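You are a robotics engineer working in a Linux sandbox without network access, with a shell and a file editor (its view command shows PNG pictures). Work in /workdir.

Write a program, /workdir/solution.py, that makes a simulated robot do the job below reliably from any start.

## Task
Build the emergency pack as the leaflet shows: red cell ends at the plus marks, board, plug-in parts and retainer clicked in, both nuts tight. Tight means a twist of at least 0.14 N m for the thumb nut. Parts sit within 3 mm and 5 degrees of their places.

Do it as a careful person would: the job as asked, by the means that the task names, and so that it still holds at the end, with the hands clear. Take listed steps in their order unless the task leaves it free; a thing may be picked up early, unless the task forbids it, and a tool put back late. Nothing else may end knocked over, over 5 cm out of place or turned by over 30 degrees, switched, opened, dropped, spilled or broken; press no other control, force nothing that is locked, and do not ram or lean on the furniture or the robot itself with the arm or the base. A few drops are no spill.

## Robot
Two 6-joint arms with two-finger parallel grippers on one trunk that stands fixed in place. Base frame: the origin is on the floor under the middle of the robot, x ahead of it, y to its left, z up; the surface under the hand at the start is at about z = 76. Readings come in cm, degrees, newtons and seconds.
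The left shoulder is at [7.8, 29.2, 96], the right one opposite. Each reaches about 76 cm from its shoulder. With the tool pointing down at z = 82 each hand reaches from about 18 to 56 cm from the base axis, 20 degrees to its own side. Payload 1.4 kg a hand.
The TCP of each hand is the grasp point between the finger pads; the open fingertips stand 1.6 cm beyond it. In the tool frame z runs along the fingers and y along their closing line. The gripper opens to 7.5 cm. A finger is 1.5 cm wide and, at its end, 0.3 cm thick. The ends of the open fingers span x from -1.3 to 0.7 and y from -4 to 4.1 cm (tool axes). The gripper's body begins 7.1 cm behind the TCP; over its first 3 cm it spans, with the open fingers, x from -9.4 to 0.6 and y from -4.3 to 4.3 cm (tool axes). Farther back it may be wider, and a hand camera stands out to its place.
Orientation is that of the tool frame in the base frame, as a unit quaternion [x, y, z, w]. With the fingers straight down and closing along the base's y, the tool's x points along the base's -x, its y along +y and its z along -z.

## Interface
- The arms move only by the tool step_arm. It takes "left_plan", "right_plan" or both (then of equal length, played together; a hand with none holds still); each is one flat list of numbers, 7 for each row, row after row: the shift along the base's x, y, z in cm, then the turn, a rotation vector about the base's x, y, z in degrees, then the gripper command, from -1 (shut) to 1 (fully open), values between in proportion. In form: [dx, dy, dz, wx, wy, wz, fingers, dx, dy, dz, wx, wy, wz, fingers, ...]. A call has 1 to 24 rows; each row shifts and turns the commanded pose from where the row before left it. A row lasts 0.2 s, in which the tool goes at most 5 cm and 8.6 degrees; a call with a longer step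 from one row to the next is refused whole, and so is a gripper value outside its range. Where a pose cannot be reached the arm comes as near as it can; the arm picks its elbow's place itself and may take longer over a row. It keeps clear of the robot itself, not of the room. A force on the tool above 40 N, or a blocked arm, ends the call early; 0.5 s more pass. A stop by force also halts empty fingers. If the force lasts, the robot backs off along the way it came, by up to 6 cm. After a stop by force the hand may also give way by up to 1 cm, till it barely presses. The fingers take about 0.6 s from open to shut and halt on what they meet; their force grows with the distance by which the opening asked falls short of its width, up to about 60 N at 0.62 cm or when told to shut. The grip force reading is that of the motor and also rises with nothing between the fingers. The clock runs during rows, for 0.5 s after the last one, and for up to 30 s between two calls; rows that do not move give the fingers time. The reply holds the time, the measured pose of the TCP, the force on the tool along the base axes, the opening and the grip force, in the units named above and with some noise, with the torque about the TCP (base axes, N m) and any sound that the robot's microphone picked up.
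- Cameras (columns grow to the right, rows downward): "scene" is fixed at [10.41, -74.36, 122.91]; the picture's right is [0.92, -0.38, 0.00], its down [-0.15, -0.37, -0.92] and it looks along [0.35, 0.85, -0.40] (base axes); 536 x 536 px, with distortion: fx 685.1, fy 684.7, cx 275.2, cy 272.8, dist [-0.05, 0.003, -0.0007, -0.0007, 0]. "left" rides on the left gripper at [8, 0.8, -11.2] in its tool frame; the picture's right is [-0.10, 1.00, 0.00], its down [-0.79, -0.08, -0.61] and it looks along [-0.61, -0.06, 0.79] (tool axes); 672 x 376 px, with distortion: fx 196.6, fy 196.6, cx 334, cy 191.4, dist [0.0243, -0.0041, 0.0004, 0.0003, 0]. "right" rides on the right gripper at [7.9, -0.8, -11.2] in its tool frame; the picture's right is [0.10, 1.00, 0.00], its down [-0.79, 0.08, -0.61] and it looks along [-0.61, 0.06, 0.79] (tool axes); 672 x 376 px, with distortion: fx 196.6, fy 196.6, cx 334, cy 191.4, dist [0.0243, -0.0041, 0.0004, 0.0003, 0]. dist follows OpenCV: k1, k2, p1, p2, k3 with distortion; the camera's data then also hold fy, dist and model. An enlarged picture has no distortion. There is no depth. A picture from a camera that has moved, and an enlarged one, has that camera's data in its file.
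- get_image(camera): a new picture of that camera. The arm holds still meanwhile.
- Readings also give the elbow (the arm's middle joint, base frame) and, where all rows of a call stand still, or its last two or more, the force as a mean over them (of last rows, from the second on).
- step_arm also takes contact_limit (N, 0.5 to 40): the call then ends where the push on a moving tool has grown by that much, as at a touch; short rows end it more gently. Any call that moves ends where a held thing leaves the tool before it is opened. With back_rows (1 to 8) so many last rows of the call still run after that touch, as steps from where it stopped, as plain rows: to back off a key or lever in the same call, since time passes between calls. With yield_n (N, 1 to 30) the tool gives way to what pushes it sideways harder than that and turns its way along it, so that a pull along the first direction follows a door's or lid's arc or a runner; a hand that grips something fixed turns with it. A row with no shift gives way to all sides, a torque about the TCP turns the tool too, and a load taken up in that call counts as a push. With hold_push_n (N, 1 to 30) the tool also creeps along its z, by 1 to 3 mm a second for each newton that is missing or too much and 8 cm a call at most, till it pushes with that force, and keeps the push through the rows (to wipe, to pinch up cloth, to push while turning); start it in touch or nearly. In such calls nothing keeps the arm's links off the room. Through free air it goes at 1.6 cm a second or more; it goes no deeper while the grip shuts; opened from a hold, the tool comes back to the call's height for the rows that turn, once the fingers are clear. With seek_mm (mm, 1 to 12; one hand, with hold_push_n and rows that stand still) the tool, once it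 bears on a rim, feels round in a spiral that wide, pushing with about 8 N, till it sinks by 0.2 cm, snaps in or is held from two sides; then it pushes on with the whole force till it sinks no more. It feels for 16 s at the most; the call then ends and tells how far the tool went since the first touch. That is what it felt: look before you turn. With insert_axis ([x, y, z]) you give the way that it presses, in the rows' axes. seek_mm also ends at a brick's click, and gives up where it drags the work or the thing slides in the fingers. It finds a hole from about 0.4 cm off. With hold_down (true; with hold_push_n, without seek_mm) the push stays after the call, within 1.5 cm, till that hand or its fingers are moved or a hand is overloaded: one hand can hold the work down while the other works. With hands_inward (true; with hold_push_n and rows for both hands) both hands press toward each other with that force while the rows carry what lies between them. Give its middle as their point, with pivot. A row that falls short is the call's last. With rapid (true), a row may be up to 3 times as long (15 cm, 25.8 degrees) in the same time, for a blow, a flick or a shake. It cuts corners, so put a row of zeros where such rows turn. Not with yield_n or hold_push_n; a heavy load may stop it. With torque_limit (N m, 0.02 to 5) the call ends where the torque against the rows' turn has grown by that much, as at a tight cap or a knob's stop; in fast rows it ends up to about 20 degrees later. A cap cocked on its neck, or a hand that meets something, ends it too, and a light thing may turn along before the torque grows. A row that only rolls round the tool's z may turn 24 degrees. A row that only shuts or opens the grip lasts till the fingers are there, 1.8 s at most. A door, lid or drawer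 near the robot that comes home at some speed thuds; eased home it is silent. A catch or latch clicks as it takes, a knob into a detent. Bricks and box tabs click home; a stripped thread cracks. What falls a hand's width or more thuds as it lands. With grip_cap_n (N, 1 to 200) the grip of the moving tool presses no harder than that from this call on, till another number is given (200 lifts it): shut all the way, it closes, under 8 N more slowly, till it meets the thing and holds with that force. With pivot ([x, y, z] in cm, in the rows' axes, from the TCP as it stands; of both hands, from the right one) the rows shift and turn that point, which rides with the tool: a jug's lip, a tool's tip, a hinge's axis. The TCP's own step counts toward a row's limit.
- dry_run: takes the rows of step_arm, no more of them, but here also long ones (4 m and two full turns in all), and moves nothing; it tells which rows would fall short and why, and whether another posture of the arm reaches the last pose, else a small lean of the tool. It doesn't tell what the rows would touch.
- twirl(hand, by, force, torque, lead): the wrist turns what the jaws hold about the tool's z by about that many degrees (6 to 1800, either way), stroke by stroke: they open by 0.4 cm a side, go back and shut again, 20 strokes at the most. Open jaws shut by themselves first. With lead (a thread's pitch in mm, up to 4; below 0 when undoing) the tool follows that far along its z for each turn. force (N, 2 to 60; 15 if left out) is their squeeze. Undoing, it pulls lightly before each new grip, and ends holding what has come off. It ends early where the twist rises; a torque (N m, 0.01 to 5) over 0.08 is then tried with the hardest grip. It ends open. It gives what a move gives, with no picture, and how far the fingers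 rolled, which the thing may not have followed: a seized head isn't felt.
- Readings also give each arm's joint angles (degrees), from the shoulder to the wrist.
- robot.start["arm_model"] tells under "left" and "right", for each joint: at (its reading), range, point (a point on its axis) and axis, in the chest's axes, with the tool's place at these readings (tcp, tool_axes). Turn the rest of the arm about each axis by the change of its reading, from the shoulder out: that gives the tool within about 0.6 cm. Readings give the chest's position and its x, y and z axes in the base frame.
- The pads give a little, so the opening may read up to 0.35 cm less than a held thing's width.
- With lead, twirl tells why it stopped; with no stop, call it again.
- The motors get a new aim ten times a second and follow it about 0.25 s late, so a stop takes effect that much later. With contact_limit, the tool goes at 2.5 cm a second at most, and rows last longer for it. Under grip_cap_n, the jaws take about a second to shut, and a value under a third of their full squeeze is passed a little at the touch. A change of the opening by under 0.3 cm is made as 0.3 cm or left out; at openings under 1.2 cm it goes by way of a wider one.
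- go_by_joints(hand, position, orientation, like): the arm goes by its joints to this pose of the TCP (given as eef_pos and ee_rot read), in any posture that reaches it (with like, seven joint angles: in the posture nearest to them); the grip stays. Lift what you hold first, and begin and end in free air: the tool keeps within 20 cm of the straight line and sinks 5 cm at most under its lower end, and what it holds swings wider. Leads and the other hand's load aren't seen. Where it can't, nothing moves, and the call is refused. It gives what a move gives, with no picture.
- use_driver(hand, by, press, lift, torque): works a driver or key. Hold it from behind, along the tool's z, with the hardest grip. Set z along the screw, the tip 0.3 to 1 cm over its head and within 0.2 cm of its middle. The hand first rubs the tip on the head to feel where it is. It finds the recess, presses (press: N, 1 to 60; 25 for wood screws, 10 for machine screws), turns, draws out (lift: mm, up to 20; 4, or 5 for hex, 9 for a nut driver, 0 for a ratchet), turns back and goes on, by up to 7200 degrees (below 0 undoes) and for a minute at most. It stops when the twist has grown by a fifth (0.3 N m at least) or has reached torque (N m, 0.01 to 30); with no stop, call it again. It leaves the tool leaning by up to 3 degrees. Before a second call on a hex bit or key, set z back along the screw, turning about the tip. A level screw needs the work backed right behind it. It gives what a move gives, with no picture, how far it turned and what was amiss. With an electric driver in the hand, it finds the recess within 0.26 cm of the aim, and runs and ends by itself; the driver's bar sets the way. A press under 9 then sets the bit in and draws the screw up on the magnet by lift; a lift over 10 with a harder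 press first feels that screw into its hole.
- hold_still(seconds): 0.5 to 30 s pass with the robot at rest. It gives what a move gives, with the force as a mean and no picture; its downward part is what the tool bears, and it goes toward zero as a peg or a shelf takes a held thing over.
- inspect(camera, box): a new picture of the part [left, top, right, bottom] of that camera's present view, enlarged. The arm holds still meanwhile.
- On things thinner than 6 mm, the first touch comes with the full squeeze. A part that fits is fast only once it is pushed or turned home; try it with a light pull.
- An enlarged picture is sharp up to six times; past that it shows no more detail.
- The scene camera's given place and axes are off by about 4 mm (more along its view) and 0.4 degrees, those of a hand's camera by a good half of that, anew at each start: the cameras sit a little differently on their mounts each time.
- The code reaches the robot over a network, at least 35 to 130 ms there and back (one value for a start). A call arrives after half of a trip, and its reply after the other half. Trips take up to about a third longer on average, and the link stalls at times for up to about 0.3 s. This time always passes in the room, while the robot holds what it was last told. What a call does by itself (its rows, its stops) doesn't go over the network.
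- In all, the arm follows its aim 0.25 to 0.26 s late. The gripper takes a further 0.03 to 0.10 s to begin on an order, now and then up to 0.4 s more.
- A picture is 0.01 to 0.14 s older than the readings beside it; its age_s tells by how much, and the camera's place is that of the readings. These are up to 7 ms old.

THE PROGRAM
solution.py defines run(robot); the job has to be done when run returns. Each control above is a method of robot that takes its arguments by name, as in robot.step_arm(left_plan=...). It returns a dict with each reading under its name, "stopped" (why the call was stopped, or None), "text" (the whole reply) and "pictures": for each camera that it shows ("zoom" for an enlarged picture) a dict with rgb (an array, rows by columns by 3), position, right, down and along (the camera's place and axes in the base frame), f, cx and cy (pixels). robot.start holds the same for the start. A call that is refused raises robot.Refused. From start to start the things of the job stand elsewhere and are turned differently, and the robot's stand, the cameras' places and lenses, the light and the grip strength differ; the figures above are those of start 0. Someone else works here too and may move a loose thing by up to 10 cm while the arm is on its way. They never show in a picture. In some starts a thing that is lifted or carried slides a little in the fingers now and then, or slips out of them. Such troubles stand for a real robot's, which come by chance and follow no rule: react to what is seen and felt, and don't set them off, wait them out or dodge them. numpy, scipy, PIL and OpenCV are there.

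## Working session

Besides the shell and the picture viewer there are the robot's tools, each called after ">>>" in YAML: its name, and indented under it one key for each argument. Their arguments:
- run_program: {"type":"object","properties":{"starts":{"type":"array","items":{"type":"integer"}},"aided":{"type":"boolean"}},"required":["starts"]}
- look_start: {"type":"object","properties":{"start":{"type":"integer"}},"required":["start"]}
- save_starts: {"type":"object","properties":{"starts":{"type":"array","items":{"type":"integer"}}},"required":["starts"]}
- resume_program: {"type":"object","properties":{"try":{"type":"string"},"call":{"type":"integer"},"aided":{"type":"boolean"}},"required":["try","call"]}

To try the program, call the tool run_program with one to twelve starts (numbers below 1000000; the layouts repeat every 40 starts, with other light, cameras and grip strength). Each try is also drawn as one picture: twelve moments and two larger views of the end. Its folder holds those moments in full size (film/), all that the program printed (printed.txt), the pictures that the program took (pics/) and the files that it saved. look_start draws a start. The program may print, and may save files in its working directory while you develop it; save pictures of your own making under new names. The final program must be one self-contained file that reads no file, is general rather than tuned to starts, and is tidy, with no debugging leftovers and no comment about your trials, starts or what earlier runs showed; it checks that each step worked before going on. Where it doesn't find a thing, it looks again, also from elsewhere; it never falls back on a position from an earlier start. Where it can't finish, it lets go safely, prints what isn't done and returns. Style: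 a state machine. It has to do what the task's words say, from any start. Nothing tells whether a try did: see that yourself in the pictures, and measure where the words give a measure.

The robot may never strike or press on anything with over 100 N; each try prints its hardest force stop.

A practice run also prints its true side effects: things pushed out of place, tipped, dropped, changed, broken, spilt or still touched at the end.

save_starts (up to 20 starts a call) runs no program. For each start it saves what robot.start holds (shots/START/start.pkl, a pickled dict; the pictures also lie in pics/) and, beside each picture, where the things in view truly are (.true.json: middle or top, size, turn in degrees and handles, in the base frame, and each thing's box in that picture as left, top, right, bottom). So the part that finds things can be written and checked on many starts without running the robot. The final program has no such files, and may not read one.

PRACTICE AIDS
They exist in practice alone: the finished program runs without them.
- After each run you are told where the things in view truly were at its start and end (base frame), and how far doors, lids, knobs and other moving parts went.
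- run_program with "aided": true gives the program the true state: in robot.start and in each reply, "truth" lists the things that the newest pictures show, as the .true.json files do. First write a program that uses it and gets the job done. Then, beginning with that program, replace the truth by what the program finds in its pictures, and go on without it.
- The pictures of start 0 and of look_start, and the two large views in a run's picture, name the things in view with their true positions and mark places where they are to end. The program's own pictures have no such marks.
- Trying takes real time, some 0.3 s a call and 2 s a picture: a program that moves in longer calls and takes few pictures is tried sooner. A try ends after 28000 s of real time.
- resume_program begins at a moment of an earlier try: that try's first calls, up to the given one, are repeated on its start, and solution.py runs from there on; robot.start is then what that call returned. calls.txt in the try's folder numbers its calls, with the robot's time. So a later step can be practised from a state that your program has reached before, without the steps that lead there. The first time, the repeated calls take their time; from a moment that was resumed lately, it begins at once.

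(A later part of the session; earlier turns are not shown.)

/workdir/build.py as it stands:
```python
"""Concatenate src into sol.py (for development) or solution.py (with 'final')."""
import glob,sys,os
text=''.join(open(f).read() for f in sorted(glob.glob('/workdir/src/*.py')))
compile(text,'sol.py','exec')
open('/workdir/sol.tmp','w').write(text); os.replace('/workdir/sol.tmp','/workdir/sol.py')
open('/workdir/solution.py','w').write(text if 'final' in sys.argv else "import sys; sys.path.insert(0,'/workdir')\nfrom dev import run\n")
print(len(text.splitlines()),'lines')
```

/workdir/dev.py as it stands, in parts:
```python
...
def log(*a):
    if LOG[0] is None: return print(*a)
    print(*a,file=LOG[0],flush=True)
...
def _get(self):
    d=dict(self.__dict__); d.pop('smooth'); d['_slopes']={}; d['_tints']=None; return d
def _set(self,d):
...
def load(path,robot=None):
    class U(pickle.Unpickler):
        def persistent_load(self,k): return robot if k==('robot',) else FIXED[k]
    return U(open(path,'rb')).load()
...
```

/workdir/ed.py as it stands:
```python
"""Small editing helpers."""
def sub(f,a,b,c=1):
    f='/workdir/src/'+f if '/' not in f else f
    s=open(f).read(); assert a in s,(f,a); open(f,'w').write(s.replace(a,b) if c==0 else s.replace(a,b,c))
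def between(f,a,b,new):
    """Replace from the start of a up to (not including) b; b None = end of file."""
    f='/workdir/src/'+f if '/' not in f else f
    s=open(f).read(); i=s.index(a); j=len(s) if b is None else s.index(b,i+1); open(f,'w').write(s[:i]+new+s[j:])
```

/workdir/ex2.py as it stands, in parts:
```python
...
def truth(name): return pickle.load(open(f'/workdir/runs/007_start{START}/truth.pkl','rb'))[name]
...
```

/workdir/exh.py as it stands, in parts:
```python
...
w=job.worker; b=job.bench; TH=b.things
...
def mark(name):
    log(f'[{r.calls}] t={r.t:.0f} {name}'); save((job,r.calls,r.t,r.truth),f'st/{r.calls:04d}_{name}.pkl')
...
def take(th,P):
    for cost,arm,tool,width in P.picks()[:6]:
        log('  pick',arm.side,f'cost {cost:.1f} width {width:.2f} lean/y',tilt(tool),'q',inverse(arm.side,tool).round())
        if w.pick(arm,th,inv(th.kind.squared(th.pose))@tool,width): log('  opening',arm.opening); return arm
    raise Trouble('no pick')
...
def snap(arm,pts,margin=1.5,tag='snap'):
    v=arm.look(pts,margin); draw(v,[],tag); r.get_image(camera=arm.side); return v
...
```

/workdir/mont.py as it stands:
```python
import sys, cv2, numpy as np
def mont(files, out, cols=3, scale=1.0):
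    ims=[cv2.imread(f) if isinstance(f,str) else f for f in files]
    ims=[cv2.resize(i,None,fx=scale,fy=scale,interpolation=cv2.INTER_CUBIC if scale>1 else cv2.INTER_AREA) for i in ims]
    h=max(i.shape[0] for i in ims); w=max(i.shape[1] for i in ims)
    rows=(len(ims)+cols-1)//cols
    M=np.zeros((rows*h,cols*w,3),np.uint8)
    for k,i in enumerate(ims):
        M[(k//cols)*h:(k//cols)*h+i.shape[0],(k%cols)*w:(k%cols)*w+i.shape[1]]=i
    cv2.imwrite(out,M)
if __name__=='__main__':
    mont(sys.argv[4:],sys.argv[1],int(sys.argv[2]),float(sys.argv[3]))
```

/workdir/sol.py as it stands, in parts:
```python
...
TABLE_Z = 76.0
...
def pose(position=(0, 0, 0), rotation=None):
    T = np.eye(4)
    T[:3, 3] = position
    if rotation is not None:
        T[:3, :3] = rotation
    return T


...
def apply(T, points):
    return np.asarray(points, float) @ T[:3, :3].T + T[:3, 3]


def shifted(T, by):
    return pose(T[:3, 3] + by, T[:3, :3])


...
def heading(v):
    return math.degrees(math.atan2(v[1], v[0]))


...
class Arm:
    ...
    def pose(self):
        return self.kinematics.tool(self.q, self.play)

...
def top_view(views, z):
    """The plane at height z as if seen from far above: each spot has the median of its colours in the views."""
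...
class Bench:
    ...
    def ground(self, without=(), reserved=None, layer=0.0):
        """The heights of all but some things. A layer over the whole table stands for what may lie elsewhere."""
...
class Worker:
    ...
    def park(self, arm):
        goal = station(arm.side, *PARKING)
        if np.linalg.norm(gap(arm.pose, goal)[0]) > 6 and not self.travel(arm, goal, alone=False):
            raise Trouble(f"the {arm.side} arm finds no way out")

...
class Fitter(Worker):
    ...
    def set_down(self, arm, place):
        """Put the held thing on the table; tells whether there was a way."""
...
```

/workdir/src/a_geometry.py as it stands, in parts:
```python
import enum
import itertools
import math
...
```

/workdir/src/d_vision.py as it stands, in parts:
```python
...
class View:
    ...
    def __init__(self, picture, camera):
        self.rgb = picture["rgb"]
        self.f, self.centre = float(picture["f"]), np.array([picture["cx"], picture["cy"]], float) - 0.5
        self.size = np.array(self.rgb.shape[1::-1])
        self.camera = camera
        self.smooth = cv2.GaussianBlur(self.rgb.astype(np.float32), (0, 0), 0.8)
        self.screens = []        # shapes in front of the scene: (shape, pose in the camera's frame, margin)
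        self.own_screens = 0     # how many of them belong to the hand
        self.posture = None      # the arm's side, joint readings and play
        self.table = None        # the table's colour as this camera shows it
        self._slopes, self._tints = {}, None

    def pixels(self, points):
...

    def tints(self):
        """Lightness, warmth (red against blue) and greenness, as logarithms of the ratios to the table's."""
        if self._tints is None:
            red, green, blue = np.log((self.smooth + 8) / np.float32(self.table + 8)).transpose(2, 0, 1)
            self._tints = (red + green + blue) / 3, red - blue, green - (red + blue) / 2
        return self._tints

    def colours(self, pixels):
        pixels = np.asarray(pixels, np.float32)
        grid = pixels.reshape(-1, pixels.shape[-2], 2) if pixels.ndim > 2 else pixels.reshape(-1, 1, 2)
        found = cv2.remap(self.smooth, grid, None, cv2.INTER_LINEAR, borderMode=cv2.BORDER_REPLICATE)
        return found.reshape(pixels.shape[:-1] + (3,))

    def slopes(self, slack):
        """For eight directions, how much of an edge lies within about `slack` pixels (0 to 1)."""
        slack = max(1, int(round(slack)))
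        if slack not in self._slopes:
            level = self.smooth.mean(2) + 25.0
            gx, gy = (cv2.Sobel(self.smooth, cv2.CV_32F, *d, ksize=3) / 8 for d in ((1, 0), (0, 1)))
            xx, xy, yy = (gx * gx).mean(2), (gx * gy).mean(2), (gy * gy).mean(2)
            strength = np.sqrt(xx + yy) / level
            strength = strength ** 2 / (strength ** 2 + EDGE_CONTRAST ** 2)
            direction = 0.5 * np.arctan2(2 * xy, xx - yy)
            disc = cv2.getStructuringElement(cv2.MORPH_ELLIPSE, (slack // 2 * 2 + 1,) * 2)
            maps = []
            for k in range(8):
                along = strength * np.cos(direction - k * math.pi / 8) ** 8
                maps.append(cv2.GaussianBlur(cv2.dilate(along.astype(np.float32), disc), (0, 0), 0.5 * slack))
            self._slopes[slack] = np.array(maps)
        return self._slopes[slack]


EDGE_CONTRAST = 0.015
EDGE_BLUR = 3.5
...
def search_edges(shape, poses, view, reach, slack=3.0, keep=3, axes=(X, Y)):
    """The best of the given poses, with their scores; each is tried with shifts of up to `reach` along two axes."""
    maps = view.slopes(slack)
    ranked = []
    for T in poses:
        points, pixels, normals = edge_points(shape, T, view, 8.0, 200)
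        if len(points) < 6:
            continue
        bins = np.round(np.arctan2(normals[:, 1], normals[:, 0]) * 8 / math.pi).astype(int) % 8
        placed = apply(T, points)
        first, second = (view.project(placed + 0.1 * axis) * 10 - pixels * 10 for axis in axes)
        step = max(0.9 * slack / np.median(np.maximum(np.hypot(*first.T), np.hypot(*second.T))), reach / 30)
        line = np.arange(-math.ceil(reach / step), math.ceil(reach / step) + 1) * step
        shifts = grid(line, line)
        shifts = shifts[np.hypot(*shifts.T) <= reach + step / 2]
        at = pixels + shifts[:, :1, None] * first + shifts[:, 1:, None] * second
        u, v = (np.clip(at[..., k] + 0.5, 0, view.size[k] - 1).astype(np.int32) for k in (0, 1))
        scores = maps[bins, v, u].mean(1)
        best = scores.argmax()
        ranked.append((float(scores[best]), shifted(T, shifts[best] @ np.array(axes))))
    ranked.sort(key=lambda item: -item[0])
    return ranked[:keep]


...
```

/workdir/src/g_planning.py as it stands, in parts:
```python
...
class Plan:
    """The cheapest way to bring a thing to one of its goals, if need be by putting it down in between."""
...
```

View /workdir/tmp/m.png

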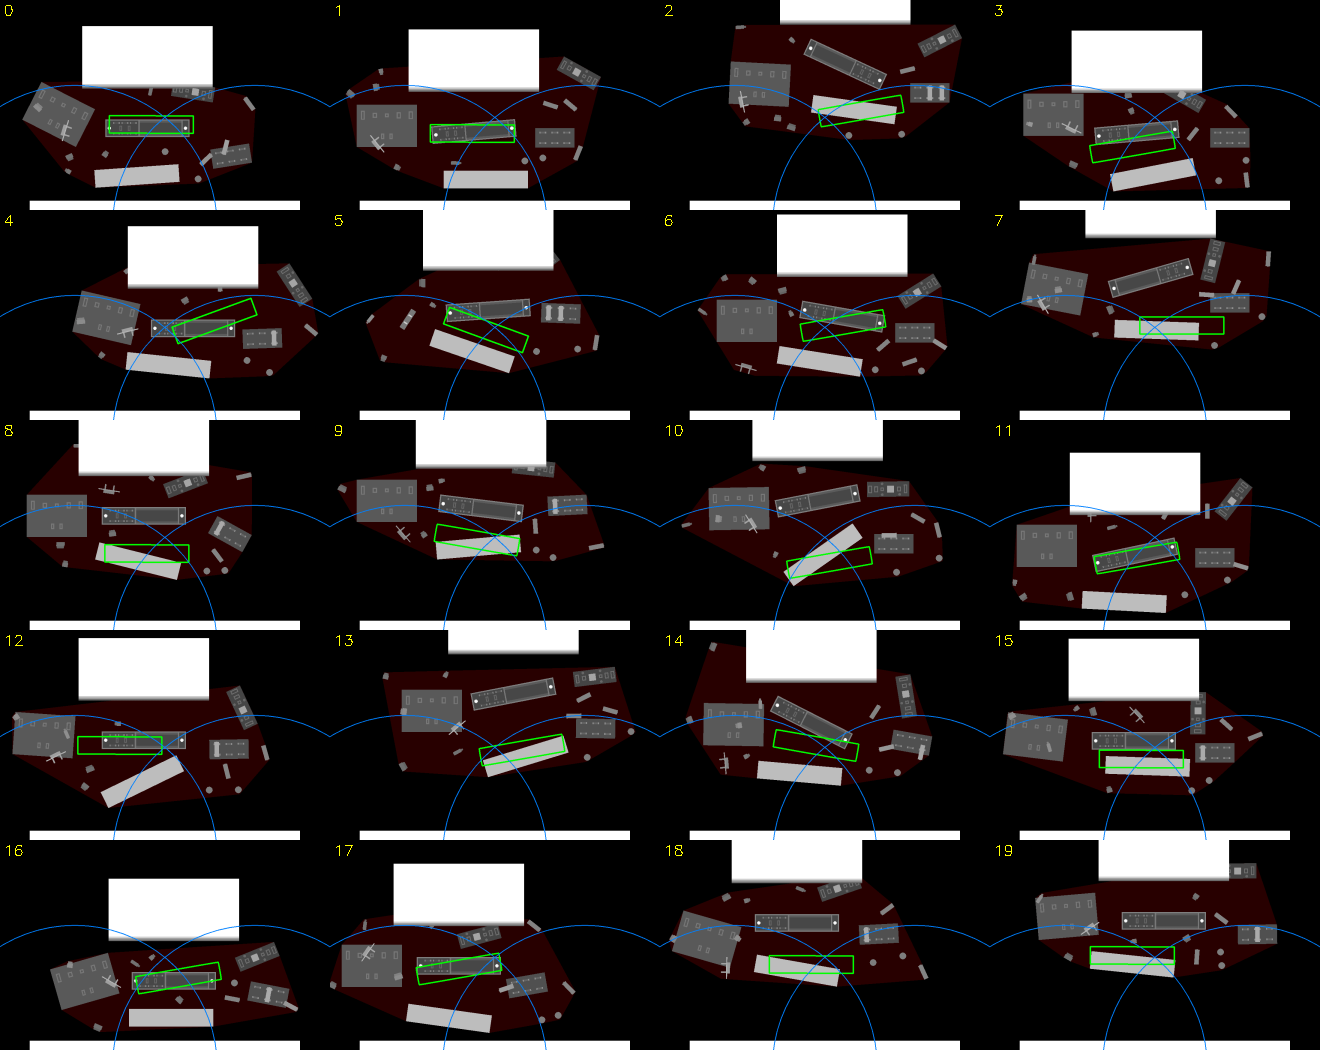

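```bash
cd /workdir && cat > h_e3.py <<'E'
exec(open('/workdir/exh.py').read())
try:
  for name,goal in (('case',pose([33,9,76],rz(-125))),):
    th=TH[name]; goal=pose([47,8,76],rz(-58))
    P=Plan(th,w.arms,b.ground([th]),[goal],45); arm=take(th,P)
    w.set_down(arm,goal); snap(arm,apply(th.pose,th.kind.hull)); log(r.truth['case'],th.pose[:3,3]); mark('PUT')
  th=TH['cover']; goal=shifted(th.pose,[8,0,0])
  P=Plan(th,w.arms,b.ground([th]),[goal],45); arm=take(th,P)
  w.set_down(arm,goal); snap(arm,apply(th.pose,th.kind.hull)); log(r.truth['cover'],th.pose[:3,3]); mark('PUT')
  w.park(arm)
except Exception: log(traceback.format_exc())
job.state=None
E
echo "{'hook':'/workdir/h_e3.py','resume':'/workdir/runs/014_start0/st/0269_FINISH.pkl'}" > cfg.txt; python3 - <<'E'
import json,glob
for f in glob.glob('/workdir/shots/0/pics/*scene*.true.json'):
    for t in json.load(open(f))['things']: print(t['name'],t['centre'],t['yaw'])
E
ls runs
```

```text
pack case [39.2, 5.8, 78.5] -90.0
battery cell [28.8, -13.8, 77.0] -136.0
battery cell [32.8, -20.2, 77.3] 76.0
battery cell [47.4, -28.1, 76.7] -54.0
pack cover [23.3, 9.3, 77.3] 94.0
control board [51.4, -9.4, 77.0] 81.0
fuse carrier [46.2, 42.2, 77.1] -42.0
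current selector [24.9, 32.3, 76.6] 60.0
test button [51.8, 4.7, 76.5] -12.0
lamp terminal [30.6, 19.8, 76.5] -35.0
mains terminal [29.5, 31.7, 76.5] -156.0
cell retainer [38.3, 32.8, 77.5] 163.0
thumb nut [31.4, -0.1, 76.6] -91.0
thumb nut [22.3, -11.1, 76.6] -122.0
cell rest [29.9, -22.1, 76.8] -81.0
kitting block [43.8, 35.4, 76.6] -117.0
001_start0
003_start0
004_start0
005_start16
006_start0
006_start11
006_start16
006_start3
007_start0
007_start12
007_start16
007_start3
008_start0
009_start0
009_start12
010_start0
011_start16
012_start0
012_start1
012_start13
012_start14
012_start16
012_start19
012_start2
012_start5
012_start7
012_start9
013_start0
013_start16
013_start7
014_start0
015_start0
016_start0
017_start0
018_start0
019_start0
020_start0
021_start0
```

```bash
cd /workdir && sed -i 's/goal=pose(\[47,8,76\],rz(-58))/goal=pose([46.3,7,76],rz(90))/; s/goal=shifted(th.pose,\[8,0,0\])/goal=pose([38.5,7,76],rz(90))/' h_e3.py
```

```text
(no output)
```

>>> resume_program:
  try: "014_start0"
  call: 269
  aided: true

```text
start 0: the program ran to its end; ended at 475 s after 72 calls; force stops 0; side effects: none; picture: runs/022_start0/film.png
truly, at the start (base frame, cm): pack case middle [39.2, 5.8, 78.5], turned -90.0 degrees; battery cell middle [28.8, -13.8, 77.0], turned -136.0 degrees; battery cell middle [32.8, -20.2, 77.3], turned 76.0 degrees; battery cell middle [47.4, -28.1, 76.7], turned -54.0 degrees; pack cover middle [23.3, 9.3, 77.3], turned 94.0 degrees; control board middle [51.4, -9.4, 77.0], turned 81.0 degrees; fuse carrier middle [46.2, 42.2, 77.1], turned -42.0 degrees; current selector middle [24.9, 32.3, 76.6], turned 60.0 degrees; test button middle [51.8, 4.7, 76.5], turned -12.0 degrees; lamp terminal middle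 [30.6, 19.8, 76.5], turned -35.0 degrees; mains terminal middle [29.5, 31.7, 76.5], turned -156.0 degrees; cell retainer middle [38.3, 32.8, 77.5], turned 163.0 degrees; thumb nut middle [31.4, -0.1, 76.6], turned -91.0 degrees; thumb nut middle [22.3, -11.1, 76.6], turned -122.0 degrees; cell rest middle [29.9, -22.1, 76.8], turned -81.0 degrees; kitting block middle [43.8, 35.4, 76.6], turned -117.0 degrees
truly, at the end (base frame, cm): pack case middle [45.3, 7.1, 78.5], turned 90.0 degrees; battery cell middle [28.8, -13.8, 77.0], turned -136.0 degrees; battery cell middle [32.8, -20.2, 77.3], turned 76.0 degrees; battery cell middle [47.4, -28.1, 76.7], turned -54.0 degrees; pack cover middle [37.3, 7.2, 77.3], turned 91.0 degrees; control board middle [51.4, -9.4, 77.0], turned 81.0 degrees; fuse carrier middle [46.2, 42.2, 77.1], turned -42.0 degrees; current selector middle [24.9, 32.3, 76.6], turned 60.0 degrees; test button middle [51.8, 4.7, 76.5], turned -12.0 degrees; lamp terminal middle [30.6, 19.8, 76.5], turned -35.0 degrees; mains terminal middle [29.5, 31.7, 76.5], turned -156.0 degrees; cell retainer middle [38.3, 32.8, 77.5], turned 163.0 degrees; thumb nut middle [31.4, -0.1, 76.6], turned -91.0 degrees; thumb nut middle [22.3, -11.1, 76.6], turned -122.0 degrees; kitting block middle [43.8, 35.4, 76.6], turned -117.0 degrees; cell rest middle [29.9, -22.1, 76.8], turned -81.0 degrees
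```

```bash
cd /workdir && cut -c1-200 runs/022_start0/log.txt; ls runs/012_start*/st runs/013_start*/st | tr '\n' ' '; cat > tmp/t1.py <<'E'
from dev import *
from mont import mont
ims=[]
for f in sorted(glob.glob('runs/012_start*/st/*LOCATE.pkl')):
    try:
        job,_,_,truth=load(f)
        for v in job.views: v.own_screens=2
        top=top_view(job.views,TABLE_Z); im=top.rgb[:,:,::-1].copy(); cv2.putText(im,f[9:16],(3,15),0,0.5,(0,255,255),1); ims.append(im)
        print(f,job.bench.leaflet[:2,3],round(heading(job.bench.leaflet[:,0]),1))
    except Exception as e: print(f,repr(e))
mont(ims,'tmp/m.png',3,0.9)
E
./py tmp/t1.py
```

```text
resumed /workdir/runs/014_start0/st/0269_FINISH.pkl State.FINISH
  pick left cost 1.1 width 5.80 lean/y (0, 0) q [ 47.  64.  53.  63.  90. -43.]
    1 case s0.72 n381 sw-0.001 moved [ 0.19  0.02 -0.03] [-0.1 -0.1 -0.2]
    2 held_case s0.71 n377 sw-0.000 moved [-0.02 -0.08  0.04] [-0.7 -0.  -0.4]
  opening 5.74
    3 held_case s0.65 n361 sw-0.000 moved [ 0.05 -0.07  0.05] [-0.7 -0.2 -0.3]
[{'name': 'pack case', 'centre': [45.3, 7.1, 78.5], 'size': [28.0, 5.8, 5.0], 'yaw': 90.0, 'tilt': 0, 'foot_top_z': [76.0, 81.0]}] [46.33  6.85 76.  ]
[304] t=436 PUT
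  pick left cost 0.2 width 5.80 lean/y (0, 4) q [ 53.  26. 122.  32.  90. -33.]
    5 cover s0.99 n144 sw-0.001 moved [-0.03 -0.08 -0.04] [-0.   0.1 -0.2]
    6 held_cover s0.99 n100 sw-0.000 moved [0.01 0.   0.01] [ 0.4 -0.  -0.5]
  opening 5.74
    7 held_cover s0.99 n100 sw-0.000 moved [0.01 0.   0.01] [ 0.3 -0.1 -0.5]
[{'name': 'pack cover', 'centre': [37.3, 7.2, 77.3], 'size': [28.0, 5.8, 2.6], 'yaw': 91.0, 'tilt': 0, 'foot_top_z': [76.0, 78.6]}] [38.47  7.   76.  ]
[339] t=471 PUT
END calls 341 t=475 cpu=8 real=80
runs/013_start0/st: 0000_SURVEY.pkl 0062_CALIBRATE.pkl 0121_LOCATE.pkl  runs/013_start16/st: 0000_SURVEY.pkl 0062_CALIBRATE.pkl 0127_LOCATE.pkl 0496_FINISH.pkl  runs/013_start7/st: 0000_SURVEY.pkl 0059_CALIBRATE.pkl 0120_LOCATE.pkl 0403_FINISH.pkl ls: cannot access 'runs/012_start*/st': No such file or directory
Traceback (most recent call last):
  File "/workdir/tmp/t1.py", line 11, in <module>
    mont(ims,'tmp/m.png',3,0.9)
    ~~~~^^^^^^^^^^^^^^^^^^^^^^^
  File "/workdir/mont.py", line 5, in mont
    h=max(i.shape[0] for i in ims); w=max(i.shape[1] for i in ims)
ValueError: max() iterable argument is empty
```

View /workdir/tmp/m.png

```text
The path /workdir/tmp/m.png does not exist. Please provide a valid path.
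```

```bash
cd /workdir && cat > tmp/e.py <<'E'
from ed import *
sub('a_geometry.py','import enum\n','import copy\nimport enum\nimport functools\n')
sub('d_vision.py','        self._slopes, self._tints = {}, None\n','')
between('d_vision.py','    def tints(self):','    def colours(self','''    @functools.lru_cache(maxsize=3)
    def tints(self):
        """Lightness, warmth (red against blue) and greenness, as logarithms of the ratios to the table's."""
        red, green, blue = np.log((self.smooth + 8) / np.float32(self.table + 8)).transpose(2, 0, 1)
        return (red + green + blue) / 3, red - blue, green - (red + blue) / 2

''')
between('d_vision.py','    def slopes(self, slack):','EDGE_CONTRAST = 0.015','''    @functools.lru_cache(maxsize=3)
    def slopes(self, slack):
        """For eight directions, how much of an edge lies within about `slack` pixels (0 to 1)."""
        level = self.smooth.mean(2) + 25.0
        gx, gy = (cv2.Sobel(self.smooth, cv2.CV_32F, *d, ksize=3) / 8 for d in ((1, 0), (0, 1)))
        xx, xy, yy = (gx * gx).mean(2), (gx * gy).mean(2), (gy * gy).mean(2)
        strength = np.sqrt(xx + yy) / level
        strength = strength ** 2 / (strength ** 2 + EDGE_CONTRAST ** 2)
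        direction = 0.5 * np.arctan2(2 * xy, xx - yy)
        disc = cv2.getStructuringElement(cv2.MORPH_ELLIPSE, (slack // 2 * 2 + 1,) * 2)
        along = [np.float32(strength * np.cos(direction - k * math.pi / 8) ** 8) for k in range(8)]
        return np.array([cv2.GaussianBlur(cv2.dilate(values, disc), (0, 0), 0.5 * slack) for values in along])


''')
sub('d_vision.py','maps = view.slopes(slack)','maps = view.slopes(round(slack))')
sub('/workdir/dev.py',"d.pop('smooth'); d['_slopes']={}; d['_tints']=None; return d","d.pop('smooth'); return d")
E
PYTHONPATH=. python3 tmp/e.py; python3 build.py; echo "{'stop':['LOCATE']}" > cfg.txt; free -m; df -h /workdir | tail -1
```

```text
2132 lines
               total        used        free      shared  buff/cache   available
Mem:            3984         327        3390          13         491        3656
Swap:              0           0           0
/dev/vda        252G  4.4G   77G   6% /
```

>>> run_program:
  starts: [2,5,9,13,14,19,1,10]
  aided: true

```text
start 2: the program ran to its end; ended at 130 s after 133 calls; force stops 0; side effects: none; picture: runs/023_start2/film.png
truly, at the start (base frame, cm): pack case middle [60.5, -6.8, 78.5], turned 65.0 degrees; battery cell middle [58.6, -27.6, 76.7], turned -166.0 degrees; battery cell middle [51.0, -35.0, 77.5], turned -90.0 degrees; battery cell middle [51.0, -39.0, 77.5], turned -90.0 degrees; pack cover middle [45.4, -9.7, 77.3], turned -98.0 degrees; control board middle [68.3, -38.3, 77.0], turned 117.0 degrees; fuse carrier middle [39.6, 11.1, 76.5], turned -18.0 degrees; current selector middle [68.5, 10.9, 76.6], turned -132.0 degrees; test button middle [72.9, 28.0, 76.5], turned -86.0 degrees; lamp terminal middle [41.2, 26.2, 76.5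], turned 123.0 degrees; mains terminal middle [42.6, 15.7, 76.5], turned -7.0 degrees; cell retainer middle [48.1, 27.1, 77.5], turned -169.0 degrees; thumb nut middle [36.8, -8.0, 76.6], turned 147.0 degrees; thumb nut middle [37.2, -25.6, 76.6], turned -74.0 degrees; cell rest middle [51.0, -35.0, 76.8], turned -90.0 degrees; kitting block middle [53.9, 21.7, 76.6], turned -93.0 degrees
truly, at the end (base frame, cm): pack case middle [60.5, -6.8, 78.5], turned 65.0 degrees; battery cell middle [58.6, -27.6, 76.7], turned -166.0 degrees; battery cell middle [51.0, -35.0, 77.5], turned -90.0 degrees; battery cell middle [51.0, -39.0, 77.5], turned -90.0 degrees; pack cover middle [45.7, -2.7, 77.3], turned -97.0 degrees; control board middle [68.3, -38.3, 77.0], turned 117.0 degrees; fuse carrier middle [39.6, 11.1, 76.5], turned -18.0 degrees; current selector middle [68.5, 10.9, 76.6], turned -132.0 degrees; test button middle [72.9, 28.0, 76.5], turned -86.0 degrees; lamp terminal middle [41.2, 26.2, 76.5], turned 123.0 degrees; mains terminal middle [42.6, 15.7, 76.5], turned -7.0 degrees; cell retainer middle [48.1, 27.1, 77.5], turned -169.0 degrees; thumb nut middle [36.8, -8.0, 76.6], turned 147.0 degrees; thumb nut middle [37.2, -25.6, 76.6], turned -74.0 degrees; cell rest middle [51.0, -35.0, 76.8], turned -90.0 degrees; kitting block middle [53.9, 21.7, 76.6], turned -93.0 degrees

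start 5: the program ran to its end; ended at 128 s after 120 calls; force stops 0; side effects: none; picture: runs/023_start5/film.png
truly, at the start (base frame, cm): pack case middle [48.5, 2.2, 78.5], turned -86.0 degrees; battery cell middle [47.7, -17.9, 77.5], turned -92.0 degrees; battery cell middle [47.5, -22.0, 77.5], turned -92.0 degrees; battery cell middle [37.7, -33.7, 76.7], turned 81.0 degrees; pack cover middle [34.9, 7.6, 77.3], turned -109.0 degrees; control board middle [69.3, -15.4, 77.0], turned -142.0 degrees; fuse carrier middle [57.6, 24.2, 76.5], turned 89.0 degrees; current selector middle [50.2, 20.6, 76.6], turned -123.0 degrees; test button middle [45.5, 41.6, 77.1], turned 141.0 degrees; lamp terminal middle [32.5, 37.1, 76.5], turned 158.0 degrees; mains terminal middle [63.0, -1.4, 76.5], turned -152.0 degrees; cell retainer middle [45.5, 29.0, 77.4], turned -33.0 degrees; thumb nut middle [34.8, -13.9, 76.6], turned -166.0 degrees; thumb nut middle [35.6, -27.6, 76.6], turned 109.0 degrees; cell rest middle [47.5, -22.0, 76.8], turned -92.0 degrees
truly, at the end (base frame, cm): pack case middle [48.5, 2.2, 78.5], turned -86.0 degrees; battery cell middle [47.7, -17.9, 77.5], turned -92.0 degrees; battery cell middle [47.5, -22.0, 77.5], turned -92.0 degrees; battery cell middle [37.7, -33.7, 76.7], turned 81.0 degrees; pack cover middle [34.9, 7.6, 77.3], turned -109.0 degrees; control board middle [69.3, -15.4, 77.0], turned -142.0 degrees; fuse carrier middle [57.6, 24.2, 76.5], turned 89.0 degrees; current selector middle [50.2, 20.6, 76.6], turned -123.0 degrees; test button middle [45.5, 41.6, 77.1], turned 141.0 degrees; lamp terminal middle [32.5, 37.1, 76.5], turned 158.0 degrees; mains terminal middle [63.0, -1.4,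 76.5], turned -152.0 degrees; cell retainer middle [45.5, 29.0, 77.4], turned -33.0 degrees; thumb nut middle [34.8, -13.9, 76.6], turned -166.0 degrees; thumb nut middle [35.6, -27.6, 76.6], turned 109.0 degrees; kitting block middle [51.1, 40.7, 76.6], turned -94.0 degrees; cell rest middle [47.5, -22.0, 76.8], turned -92.0 degrees

start 9: the program ran to its end; ended at 162 s after 171 calls; force stops 0; side effects: none; picture: runs/023_start9/film.png
truly, at the start (base frame, cm): pack case middle [52.5, 4.6, 78.5], turned -97.0 degrees; battery cell middle [53.2, -20.1, 77.5], turned -87.0 degrees; battery cell middle [39.7, -33.9, 76.7], turned -169.0 degrees; battery cell middle [46.6, -13.5, 76.7], turned -86.0 degrees; pack cover middle [39.6, 5.5, 77.3], turned -85.0 degrees; control board middle [66.0, -12.9, 77.0], turned -96.0 degrees; fuse carrier middle [59.1, 50.8, 76.5], turned -27.0 degrees; current selector middle [61.7, 17.7, 76.6], turned -78.0 degrees; test button middle [68.7, 0.1, 76.5], turned 73.0 degrees; lamp terminal middle [43.8, 23.7, 76.5], turned 34.0 degrees; mains terminal middle [59.4, 21.7, 76.5], turned 8.0 degrees; cell retainer middle [44.2, 30.3, 76.9], turned -139.0 degrees; thumb nut middle [38.6, -13.8, 76.6], turned 102.0 degrees; thumb nut middle [36.1, -19.4, 76.6], turned 6.0 degrees; kitting block middle [55.0, 36.0, 76.6], turned -90.0 degrees; cell rest middle [53.5, -24.2, 76.8], turned -87.0 degrees
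truly, at the end (base frame, cm): pack case middle [52.5, 4.6, 78.5], turned -97.0 degrees; battery cell middle [53.2, -20.1, 77.5], turned -87.0 degrees; battery cell middle [39.7, -33.9, 76.7], turned -169.0 degrees; battery cell middle [46.6, -13.5, 76.7], turned -86.0 degrees; pack cover middle [39.6, 5.5, 77.3], turned -85.0 degrees; control board middle [66.0, -12.9, 77.0], turned -96.0 degrees; fuse carrier middle [59.1, 50.8, 76.5], turned -27.0 degrees; current selector middle [61.7, 17.7, 76.6], turned -78.0 degrees; test button middle [68.7, 0.1, 76.5], turned 73.0 degrees; lamp terminal middle [43.8, 23.7, 76.5], turned 34.0 degrees; mains terminal middle [59.4, 21.7, 76.5], turned 8.0 degrees; cell retainer middle [44.2, 30.3, 76.9], turned -139.0 degrees; thumb nut middle [38.6, -13.8, 76.6], turned 102.0 degrees; thumb nut middle [36.1, -19.4, 76.6], turned 6.0 degrees; kitting block middle [55.0, 36.0, 76.6], turned -90.0 degrees; leaflet middle [85.2, 1.8, 89.3], turned -85.0 degrees

start 13: the program ran to its end; ended at 123 s after 124 calls; force stops 0; side effects: none; picture: runs/023_start13/film.png
truly, at the start (base frame, cm): pack case middle [60.6, -6.2, 78.5], turned -79.0 degrees; battery cell middle [53.3, -26.3, 76.7], turned 1.0 degrees; battery cell middle [59.4, -29.6, 76.7], turned 27.0 degrees; battery cell middle [55.1, -38.5, 76.7], turned 164.0 degrees; pack cover middle [39.8, -10.3, 77.3], turned -73.0 degrees; control board middle [66.3, -33.3, 77.0], turned -83.0 degrees; fuse carrier middle [36.5, 30.5, 76.5], turned -61.0 degrees; current selector middle [67.1, 16.3, 76.6], turned -29.0 degrees; test button middle [41.4, 12.2, 76.5], turned -62.0 degrees; lamp terminal middle [66.6, 36.3, 76.5], turned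 -13.0 degrees; mains terminal middle [54.7, 30.4, 77.1], turned 83.0 degrees; cell retainer middle [49.1, 12.3, 77.5], turned 130.0 degrees; thumb nut middle [39.5, -30.8, 76.6], turned -149.0 degrees; thumb nut middle [48.1, -45.4, 76.6], turned -53.0 degrees; cell rest middle [49.1, -33.6, 76.8], turned -91.0 degrees; kitting block middle [55.0, 21.0, 76.6], turned -90.0 degrees
truly, at the end (base frame, cm): pack case middle [60.6, -6.2, 78.5], turned -79.0 degrees; battery cell middle [53.3, -26.3, 76.7], turned 1.0 degrees; battery cell middle [59.4, -29.6, 76.7], turned 27.0 degrees; battery cell middle [55.1, -38.5, 76.7], turned 164.0 degrees; pack cover middle [39.8, -10.3, 77.3], turned -73.0 degrees; control board middle [66.3, -33.3, 77.0], turned -83.0 degrees; fuse carrier middle [36.5, 30.5, 76.5], turned -61.0 degrees; current selector middle [67.1, 16.3, 76.6], turned -29.0 degrees; test button middle [41.4, 12.2, 76.5], turned -62.0 degrees; lamp terminal middle [66.6, 36.3, 76.5], turned -13.0 degrees; mains terminal middle [54.7, 30.4, 77.1], turned 83.0 degrees; cell retainer middle [49.1, 12.3, 77.5], turned 130.0 degrees; thumb nut middle [39.5, -30.8, 76.6], turned -149.0 degrees; thumb nut middle [48.1, -45.4, 76.6], turned -53.0 degrees; kitting block middle [55.0, 21.0, 76.6], turned -90.0 degrees; cell rest middle [49.1, -33.6, 76.8], turned -91.0 degrees

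start 14: the program ran to its end; ended at 121 s after 116 calls; force stops 0; side effects: none; picture: runs/023_start14/film.png
truly, at the start (base frame, cm): pack case middle [51.1, 4.5, 78.5], turned -117.0 degrees; battery cell middle [54.7, -16.8, 76.7], turned -123.0 degrees; battery cell middle [42.6, -20.5, 77.1], turned 13.0 degrees; battery cell middle [41.1, -32.2, 77.4], turned 78.0 degrees; pack cover middle [34.2, 8.4, 77.3], turned 85.0 degrees; control board middle [59.8, -27.1, 77.0], turned -171.0 degrees; fuse carrier middle [76.4, 37.3, 76.5], turned 68.0 degrees; current selector middle [39.9, 26.0, 76.6], turned -63.0 degrees; test button middle [57.4, 21.5, 77.1], turned 3.0 degrees; lamp terminal middle [50.1, 28.7, 77.1], turned 99.0 degrees; mains terminal middle [51.9, 45.1, 76.5], turned 111.0 degrees; cell retainer middle [37.5, 33.6, 76.9], turned 5.0 degrees; thumb nut middle [35.2, -14.8, 76.6], turned -149.0 degrees; thumb nut middle [34.4, -24.2, 76.6], turned -3.0 degrees; cell rest middle [44.4, -28.8, 76.8], turned -100.0 degrees; kitting block middle [50.4, 30.4, 76.6], turned -91.0 degrees
truly, at the end (base frame, cm): pack case middle [51.1, 4.5, 78.5], turned -117.0 degrees; battery cell middle [54.7, -16.8, 76.7], turned -123.0 degrees; battery cell middle [42.6, -20.5, 77.1], turned 13.0 degrees; battery cell middle [41.1, -32.2, 77.4], turned 78.0 degrees; pack cover middle [34.2, 8.4, 77.3], turned 85.0 degrees; control board middle [59.8, -27.1, 77.0], turned -171.0 degrees; fuse carrier middle [76.4, 37.3, 76.5], turned 68.0 degrees; current selector middle [39.9, 26.0, 76.6], turned -63.0 degrees; test button middle [57.4, 21.5, 77.1], turned 3.0 degrees; lamp terminal middle [50.1, 28.7, 77.1], turned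 99.0 degrees; mains terminal middle [51.9, 45.1, 76.5], turned 111.0 degrees; cell retainer middle [37.5, 33.6, 76.9], turned 5.0 degrees; thumb nut middle [35.2, -14.8, 76.6], turned -149.0 degrees; thumb nut middle [34.4, -24.2, 76.6], turned -3.0 degrees; cell rest middle [44.4, -28.8, 76.8], turned -100.0 degrees; kitting block middle [50.4, 30.4, 76.6], turned -91.0 degrees

start 19: the program ran to its end; ended at 111 s after 118 calls; force stops 0; side effects: none; picture: runs/023_start19/film.png
truly, at the start (base frame, cm): pack case middle [55.0, -3.0, 78.5], turned -90.0 degrees; battery cell middle [43.0, -14.0, 76.7], turned -94.0 degrees; battery cell middle [50.5, -34.2, 77.5], turned -89.0 degrees; battery cell middle [55.8, -22.1, 76.7], turned -37.0 degrees; pack cover middle [40.5, 7.4, 77.3], turned 84.0 degrees; control board middle [71.6, -26.8, 77.0], turned 91.0 degrees; fuse carrier middle [43.0, 28.7, 76.5], turned -30.0 degrees; current selector middle [48.2, 7.1, 76.6], turned 97.0 degrees; test button middle [62.5, 38.3, 77.1], turned -33.0 degrees; lamp terminal middle [63.0, -13.6, 76.5], turned 145.0 degrees; mains terminal middle [49.1, -10.7, 76.5], turned -148.0 degrees; cell retainer middle [52.2, 21.4, 77.5], turned 124.0 degrees; thumb nut middle [40.1, -22.3, 76.6], turned -137.0 degrees; thumb nut middle [44.6, -21.9, 76.6], turned 165.0 degrees; cell rest middle [50.5, -34.2, 76.8], turned -89.0 degrees; kitting block middle [56.5, 29.3, 76.6], turned -85.0 degrees
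truly, at the end (base frame, cm): pack case middle [55.0, -3.0, 78.5], turned -90.0 degrees; battery cell middle [43.0, -14.0, 76.7], turned -94.0 degrees; battery cell middle [50.5, -34.2, 77.5], turned -89.0 degrees; battery cell middle [55.8, -22.1, 76.7], turned -37.0 degrees; pack cover middle [40.5, 7.4, 77.3], turned 84.0 degrees; control board middle [71.6, -26.8, 77.0], turned 91.0 degrees; fuse carrier middle [43.0, 28.7, 76.5], turned -30.0 degrees; current selector middle [48.2, 7.1, 76.6], turned 97.0 degrees; test button middle [62.5, 38.3, 77.1], turned -33.0 degrees; lamp terminal middle [63.0, -13.6, 76.5], turned 145.0 degrees; mains terminal middle [49.1, -10.7, 76.5], turned -148.0 degrees; cell retainer middle [52.2, 21.4, 77.5], turned 124.0 degrees; thumb nut middle [40.1, -22.3, 76.6], turned -137.0 degrees; thumb nut middle [44.6, -21.9, 76.6], turned 165.0 degrees; kitting block middle [56.5, 29.3, 76.6], turned -85.0 degrees; cell rest middle [50.5, -34.2, 76.8], turned -89.0 degrees

start 1: the program ran to its end; ended at 108 s after 117 calls; force stops 0; side effects: none; picture: runs/023_start1/film.png
truly, at the start (base frame, cm): pack case middle [38.1, 7.0, 78.5], turned -85.0 degrees; battery cell middle [46.9, -18.6, 76.7], turned 162.0 degrees; battery cell middle [30.9, -27.7, 76.7], turned 68.0 degrees; battery cell middle [46.9, -25.2, 76.7], turned 140.0 degrees; pack cover middle [22.1, 3.0, 77.3], turned -90.0 degrees; control board middle [57.5, -28.0, 77.0], turned -119.0 degrees; fuse carrier middle [50.6, 48.1, 76.5], turned 139.0 degrees; current selector middle [58.0, 37.9, 76.6], turned -169.0 degrees; test button middle [27.6, 12.9, 76.5], turned -91.0 degrees; lamp terminal middle [26.1, 32.5, 76.5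], turned -116.0 degrees; mains terminal middle [52.9, 39.5, 76.5], turned -80.0 degrees; cell retainer middle [34.2, 38.9, 77.5], turned -141.0 degrees; thumb nut middle [28.3, -10.0, 76.6], turned -151.0 degrees; thumb nut middle [29.3, -16.0, 76.6], turned 97.0 degrees; kitting block middle [40.0, 36.0, 76.6], turned -90.0 degrees; cell rest middle [36.0, -20.0, 76.8], turned -90.0 degrees
truly, at the end (base frame, cm): pack case middle [38.1, 7.0, 78.5], turned -85.0 degrees; battery cell middle [46.9, -18.6, 76.7], turned 162.0 degrees; battery cell middle [30.9, -27.7, 76.7], turned 68.0 degrees; battery cell middle [46.9, -25.2, 76.7], turned 140.0 degrees; pack cover middle [22.1, 3.0, 77.3], turned -90.0 degrees; control board middle [57.5, -28.0, 77.0], turned -119.0 degrees; fuse carrier middle [50.6, 48.1, 76.5], turned 139.0 degrees; current selector middle [58.0, 37.9, 76.6], turned -169.0 degrees; test button middle [27.6, 12.9, 76.5], turned -91.0 degrees; lamp terminal middle [26.1, 32.5, 76.5], turned -116.0 degrees; mains terminal middle [52.9, 39.5, 76.5], turned -80.0 degrees; cell retainer middle [34.2, 38.9, 77.5], turned -141.0 degrees; thumb nut middle [28.3, -10.0, 76.6], turned -151.0 degrees; thumb nut middle [29.3, -16.0, 76.6], turned 97.0 degrees; kitting block middle [40.0, 36.0, 76.6], turned -90.0 degrees; cell rest middle [36.0, -20.0, 76.8], turned -90.0 degrees

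start 10: the program ran to its end; ended at 161 s after 159 calls; force stops 0; side effects: none; picture: runs/023_start10/film.png
truly, at the start (base frame, cm): pack case middle [55.0, 2.4, 78.5], turned -79.0 degrees; battery cell middle [43.5, -21.4, 77.3], turned 1.0 degrees; battery cell middle [45.2, -37.7, 76.7], turned 104.0 degrees; battery cell middle [49.3, -31.0, 76.7], turned -30.0 degrees; pack cover middle [37.0, 0.6, 77.3], turned -55.0 degrees; control board middle [58.9, -21.1, 77.0], turned 91.0 degrees; fuse carrier middle [65.2, 7.7, 76.5], turned -165.0 degrees; current selector middle [37.0, 16.5, 76.6], turned 155.0 degrees; test button middle [47.0, 46.0, 76.5], turned -76.0 degrees; lamp terminal middle [66.1, 20.9, 76.5], turned 60.0 degrees; mains terminal middle [49.0, 35.4, 77.1], turned -97.0 degrees; cell retainer middle [47.1, 24.8, 77.5], turned 32.0 degrees; thumb nut middle [31.2, -23.9, 76.6], turned 64.0 degrees; thumb nut middle [35.9, -38.1, 76.6], turned -83.0 degrees; cell rest middle [40.7, -23.0, 76.8], turned -90.0 degrees; kitting block middle [52.4, 28.6, 76.6], turned -89.0 degrees
truly, at the end (base frame, cm): pack case middle [55.0, 2.4, 78.5], turned -79.0 degrees; battery cell middle [43.5, -21.4, 77.3], turned 1.0 degrees; battery cell middle [45.2, -37.7, 76.7], turned 104.0 degrees; battery cell middle [49.3, -31.0, 76.7], turned -30.0 degrees; pack cover middle [41.8, -4.9, 77.3], turned -56.0 degrees; control board middle [58.9, -21.1, 77.0], turned 91.0 degrees; fuse carrier middle [65.2, 7.7, 76.5], turned -165.0 degrees; current selector middle [37.0, 16.5, 76.6], turned 155.0 degrees; test button middle [47.0, 46.0, 76.5], turned -76.0 degrees; lamp terminal middle [66.1, 20.9, 76.5], turned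 60.0 degrees; mains terminal middle [49.0, 35.4, 77.1], turned -97.0 degrees; cell retainer middle [47.1, 24.8, 77.5], turned 32.0 degrees; thumb nut middle [31.2, -23.9, 76.6], turned 64.0 degrees; thumb nut middle [35.9, -38.1, 76.6], turned -83.0 degrees; kitting block middle [52.4, 28.6, 76.6], turned -89.0 degrees; leaflet middle [79.8, 4.8, 89.3], turned -93.0 degrees
```

```bash
cd /workdir; for s in 2 10 9 5; do echo == $s; cut -c1-210 runs/023_start$s/log.txt; done; for s in 1 13 14 19; do grep -E "case|cover|END" runs/023_start$s/log.txt; done;  sed -i 's/012_start/023_start/' tmp/t1.py; ./py tmp/t1.py
```

```text
== 2
[0] t=0 cpu=1 SURVEY 
[56] t=26 cpu=8 CALIBRATE 
  misses [1. 1. 1. 1. 1. 1. 1. 1. 2. 2. 2. 2. 2. 2. 2. 2. 2. 2. 3. 3. 3. 3. 3. 3. 3. 3. 3. 3.]
   left [-0.94  0.52 -0.61  3.25 -1.68  2.64  0.    0.01  0.07  0.67  0.2  -0.   -0.   -0.02  0.07 -0.05 -0.05 -0.02  0.3   0.14 -0.15  0.15 -0.4   0.25]
   right [ 0.68  0.7  -0.91  0.09  2.17 -1.82  0.    0.03  0.14  0.64  0.42 -0.    0.    0.01  0.02 -0.01  0.14 -0.03 -0.36 -0.05  0.08  0.38 -0.42  0.33]
   cover -97.1 err [-0.52 -7.09  0.  ] (true yaw -97.0 tilt 0)
   case 66.0 err [-0.25  0.07 -0.03] (true yaw 65.0 tilt 0)
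   leaflet -90.0 err [0.3  0.55 0.  ] (true yaw -90.0 tilt 0)
[133] t=130 cpu=34 LOCATE 
END calls 133 t=130 cpu=34 real=200
== 10
[0] t=0 cpu=1 SURVEY 
[58] t=30 cpu=9 CALIBRATE 
  misses [1. 1. 1. 1. 1. 1. 1. 1. 2. 2. 2. 2. 2. 2. 2. 2. 3. 3. 3. 3. 3. 4. 4. 4. 4. 5. 5. 5.]
   left [-0.63  0.18 -0.36  2.12  1.13  4.45  0.    0.02  0.11  0.79  0.02  0.   -0.   -0.    0.1   0.02 -0.06 -0.06  0.29  0.04 -0.07  0.05 -0.22  0.04]
   right [ 1.2   0.54  0.22 -0.58  1.88 -3.08  0.    0.05  0.03  0.54  0.2   0.   -0.01  0.03  0.12 -0.09 -0.02  0.17  0.02  0.25  0.14 -0.03 -0.88  0.16]
   cover -54.3 err [-4.96  5.77  0.  ] (true yaw -56.0 tilt 0)
   case -78.0 err [-0.29  0.48 -0.03] (true yaw -79.0 tilt 0)
   leaflet -91.5 err [0.1 1.2 0. ] (true yaw -93.0 tilt 0)
[159] t=161 cpu=36 LOCATE 
END calls 159 t=161 cpu=37 real=221
== 9
[0] t=0 cpu=1 SURVEY 
[56] t=30 cpu=9 CALIBRATE 
  misses [0. 1. 1. 1. 2. 2. 2. 2. 4.]
   left [-0.07  0.37 -0.15  0.75 -1.   -1.12  0.    0.06  0.07  0.46  0.44 -0.   -0.    0.    0.09 -0.02 -0.07 -0.03  0.05  0.01 -0.04  0.16 -0.64  0.24]
   right [ 0.41 -3.01 -0.56 10.75  0.8   3.41  0.   -0.01  0.05  0.62  0.28 -0.   -0.    0.01 -0.01  0.07 -0.01  0.02 -0.16  0.03  0.42  0.5  -0.14  0.31]
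   cover -86.9 err [-5.13 -1.47  0.  ] (true yaw -85.0 tilt 0)
   case -97.2 err [-0.28 -0.42 -0.03] (true yaw -97.0 tilt 0)
   leaflet -87.0 err [-0.31 -0.54  0.  ] (true yaw -85.0 tilt 0)
[171] t=161 cpu=28 LOCATE 
END calls 171 t=161 cpu=28 real=212
== 5
[0] t=0 cpu=1 SURVEY 
[59] t=34 cpu=10 CALIBRATE 
  misses [1. 1. 1. 2. 2. 2. 2. 2. 2. 2. 2. 2. 2. 2. 3. 3. 3. 3. 3. 3. 3. 4. 4. 5. 5. 5. 5. 6.]
   left [-0.27  1.3  -0.19  2.03  0.43  1.33  0.    0.01  0.03  0.65  0.55  0.   -0.    0.01 -0.   -0.06 -0.06  0.09  0.23  0.08  0.   -0.07 -0.85  0.08]
   right [ 0.03  1.49 -1.12  0.74 -0.42  0.98  0.    0.03  0.21  0.71  0.8  -0.    0.    0.01  0.01 -0.1   0.06 -0.04 -0.2  -0.17  0.12 -0.   -1.1   0.17]
   cover -109.1 err [-0.49  0.1   0.  ] (true yaw -109.0 tilt 0)
   case -86.2 err [-0.52  0.22 -0.03] (true yaw -86.0 tilt 0)
   leaflet -88.5 err [-0.6  1.   0. ] (true yaw -89.0 tilt 0)
[120] t=127 cpu=33 LOCATE 
END calls 120 t=127 cpu=33 real=191
   cover -89.4 err [-0.14  0.36  0.  ] (true yaw -90.0 tilt 0)
   case -83.6 err [-0.23  0.66 -0.03] (true yaw -85.0 tilt 0)
END calls 117 t=108 cpu=32 real=181
   cover -72.3 err [0.75 0.3  0.  ] (true yaw -73.0 tilt 0)
   case -78.5 err [ 0.63  0.4  -0.03] (true yaw -79.0 tilt 0)
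END calls 124 t=123 cpu=32 real=187
   cover 84.7 err [0.2  0.47 0.  ] (true yaw 85.0 tilt 0)
   case -116.5 err [ 0.2   0.41 -0.03] (true yaw -117.0 tilt 0)
END calls 116 t=121 cpu=35 real=189
   cover 83.5 err [-0.28 -0.56  0.  ] (true yaw 84.0 tilt 0)
   case -91.0 err [-0.59 -0.8  -0.03] (true yaw -90.0 tilt 0)
END calls 118 t=110 cpu=30 real=170
runs/023_start1/st/0117_LOCATE.pkl [54.25  9.75] 12.0
runs/023_start10/st/0159_LOCATE.pkl [70.25  6.25] -1.5
runs/023_start13/st/0124_LOCATE.pkl [74.25 -5.25] -1.5
runs/023_start14/st/0116_LOCATE.pkl [68.75  6.25] 12.0
runs/023_start19/st/0118_LOCATE.pkl [71.25  1.75] 13.5
runs/023_start2/st/0133_LOCATE.pkl [73.75 -7.25] 0.0
runs/023_start5/st/0120_LOCATE.pkl [69.75 18.25] 1.5
runs/023_start9/st/0171_LOCATE.pkl [75.25  0.75] 3.0
```

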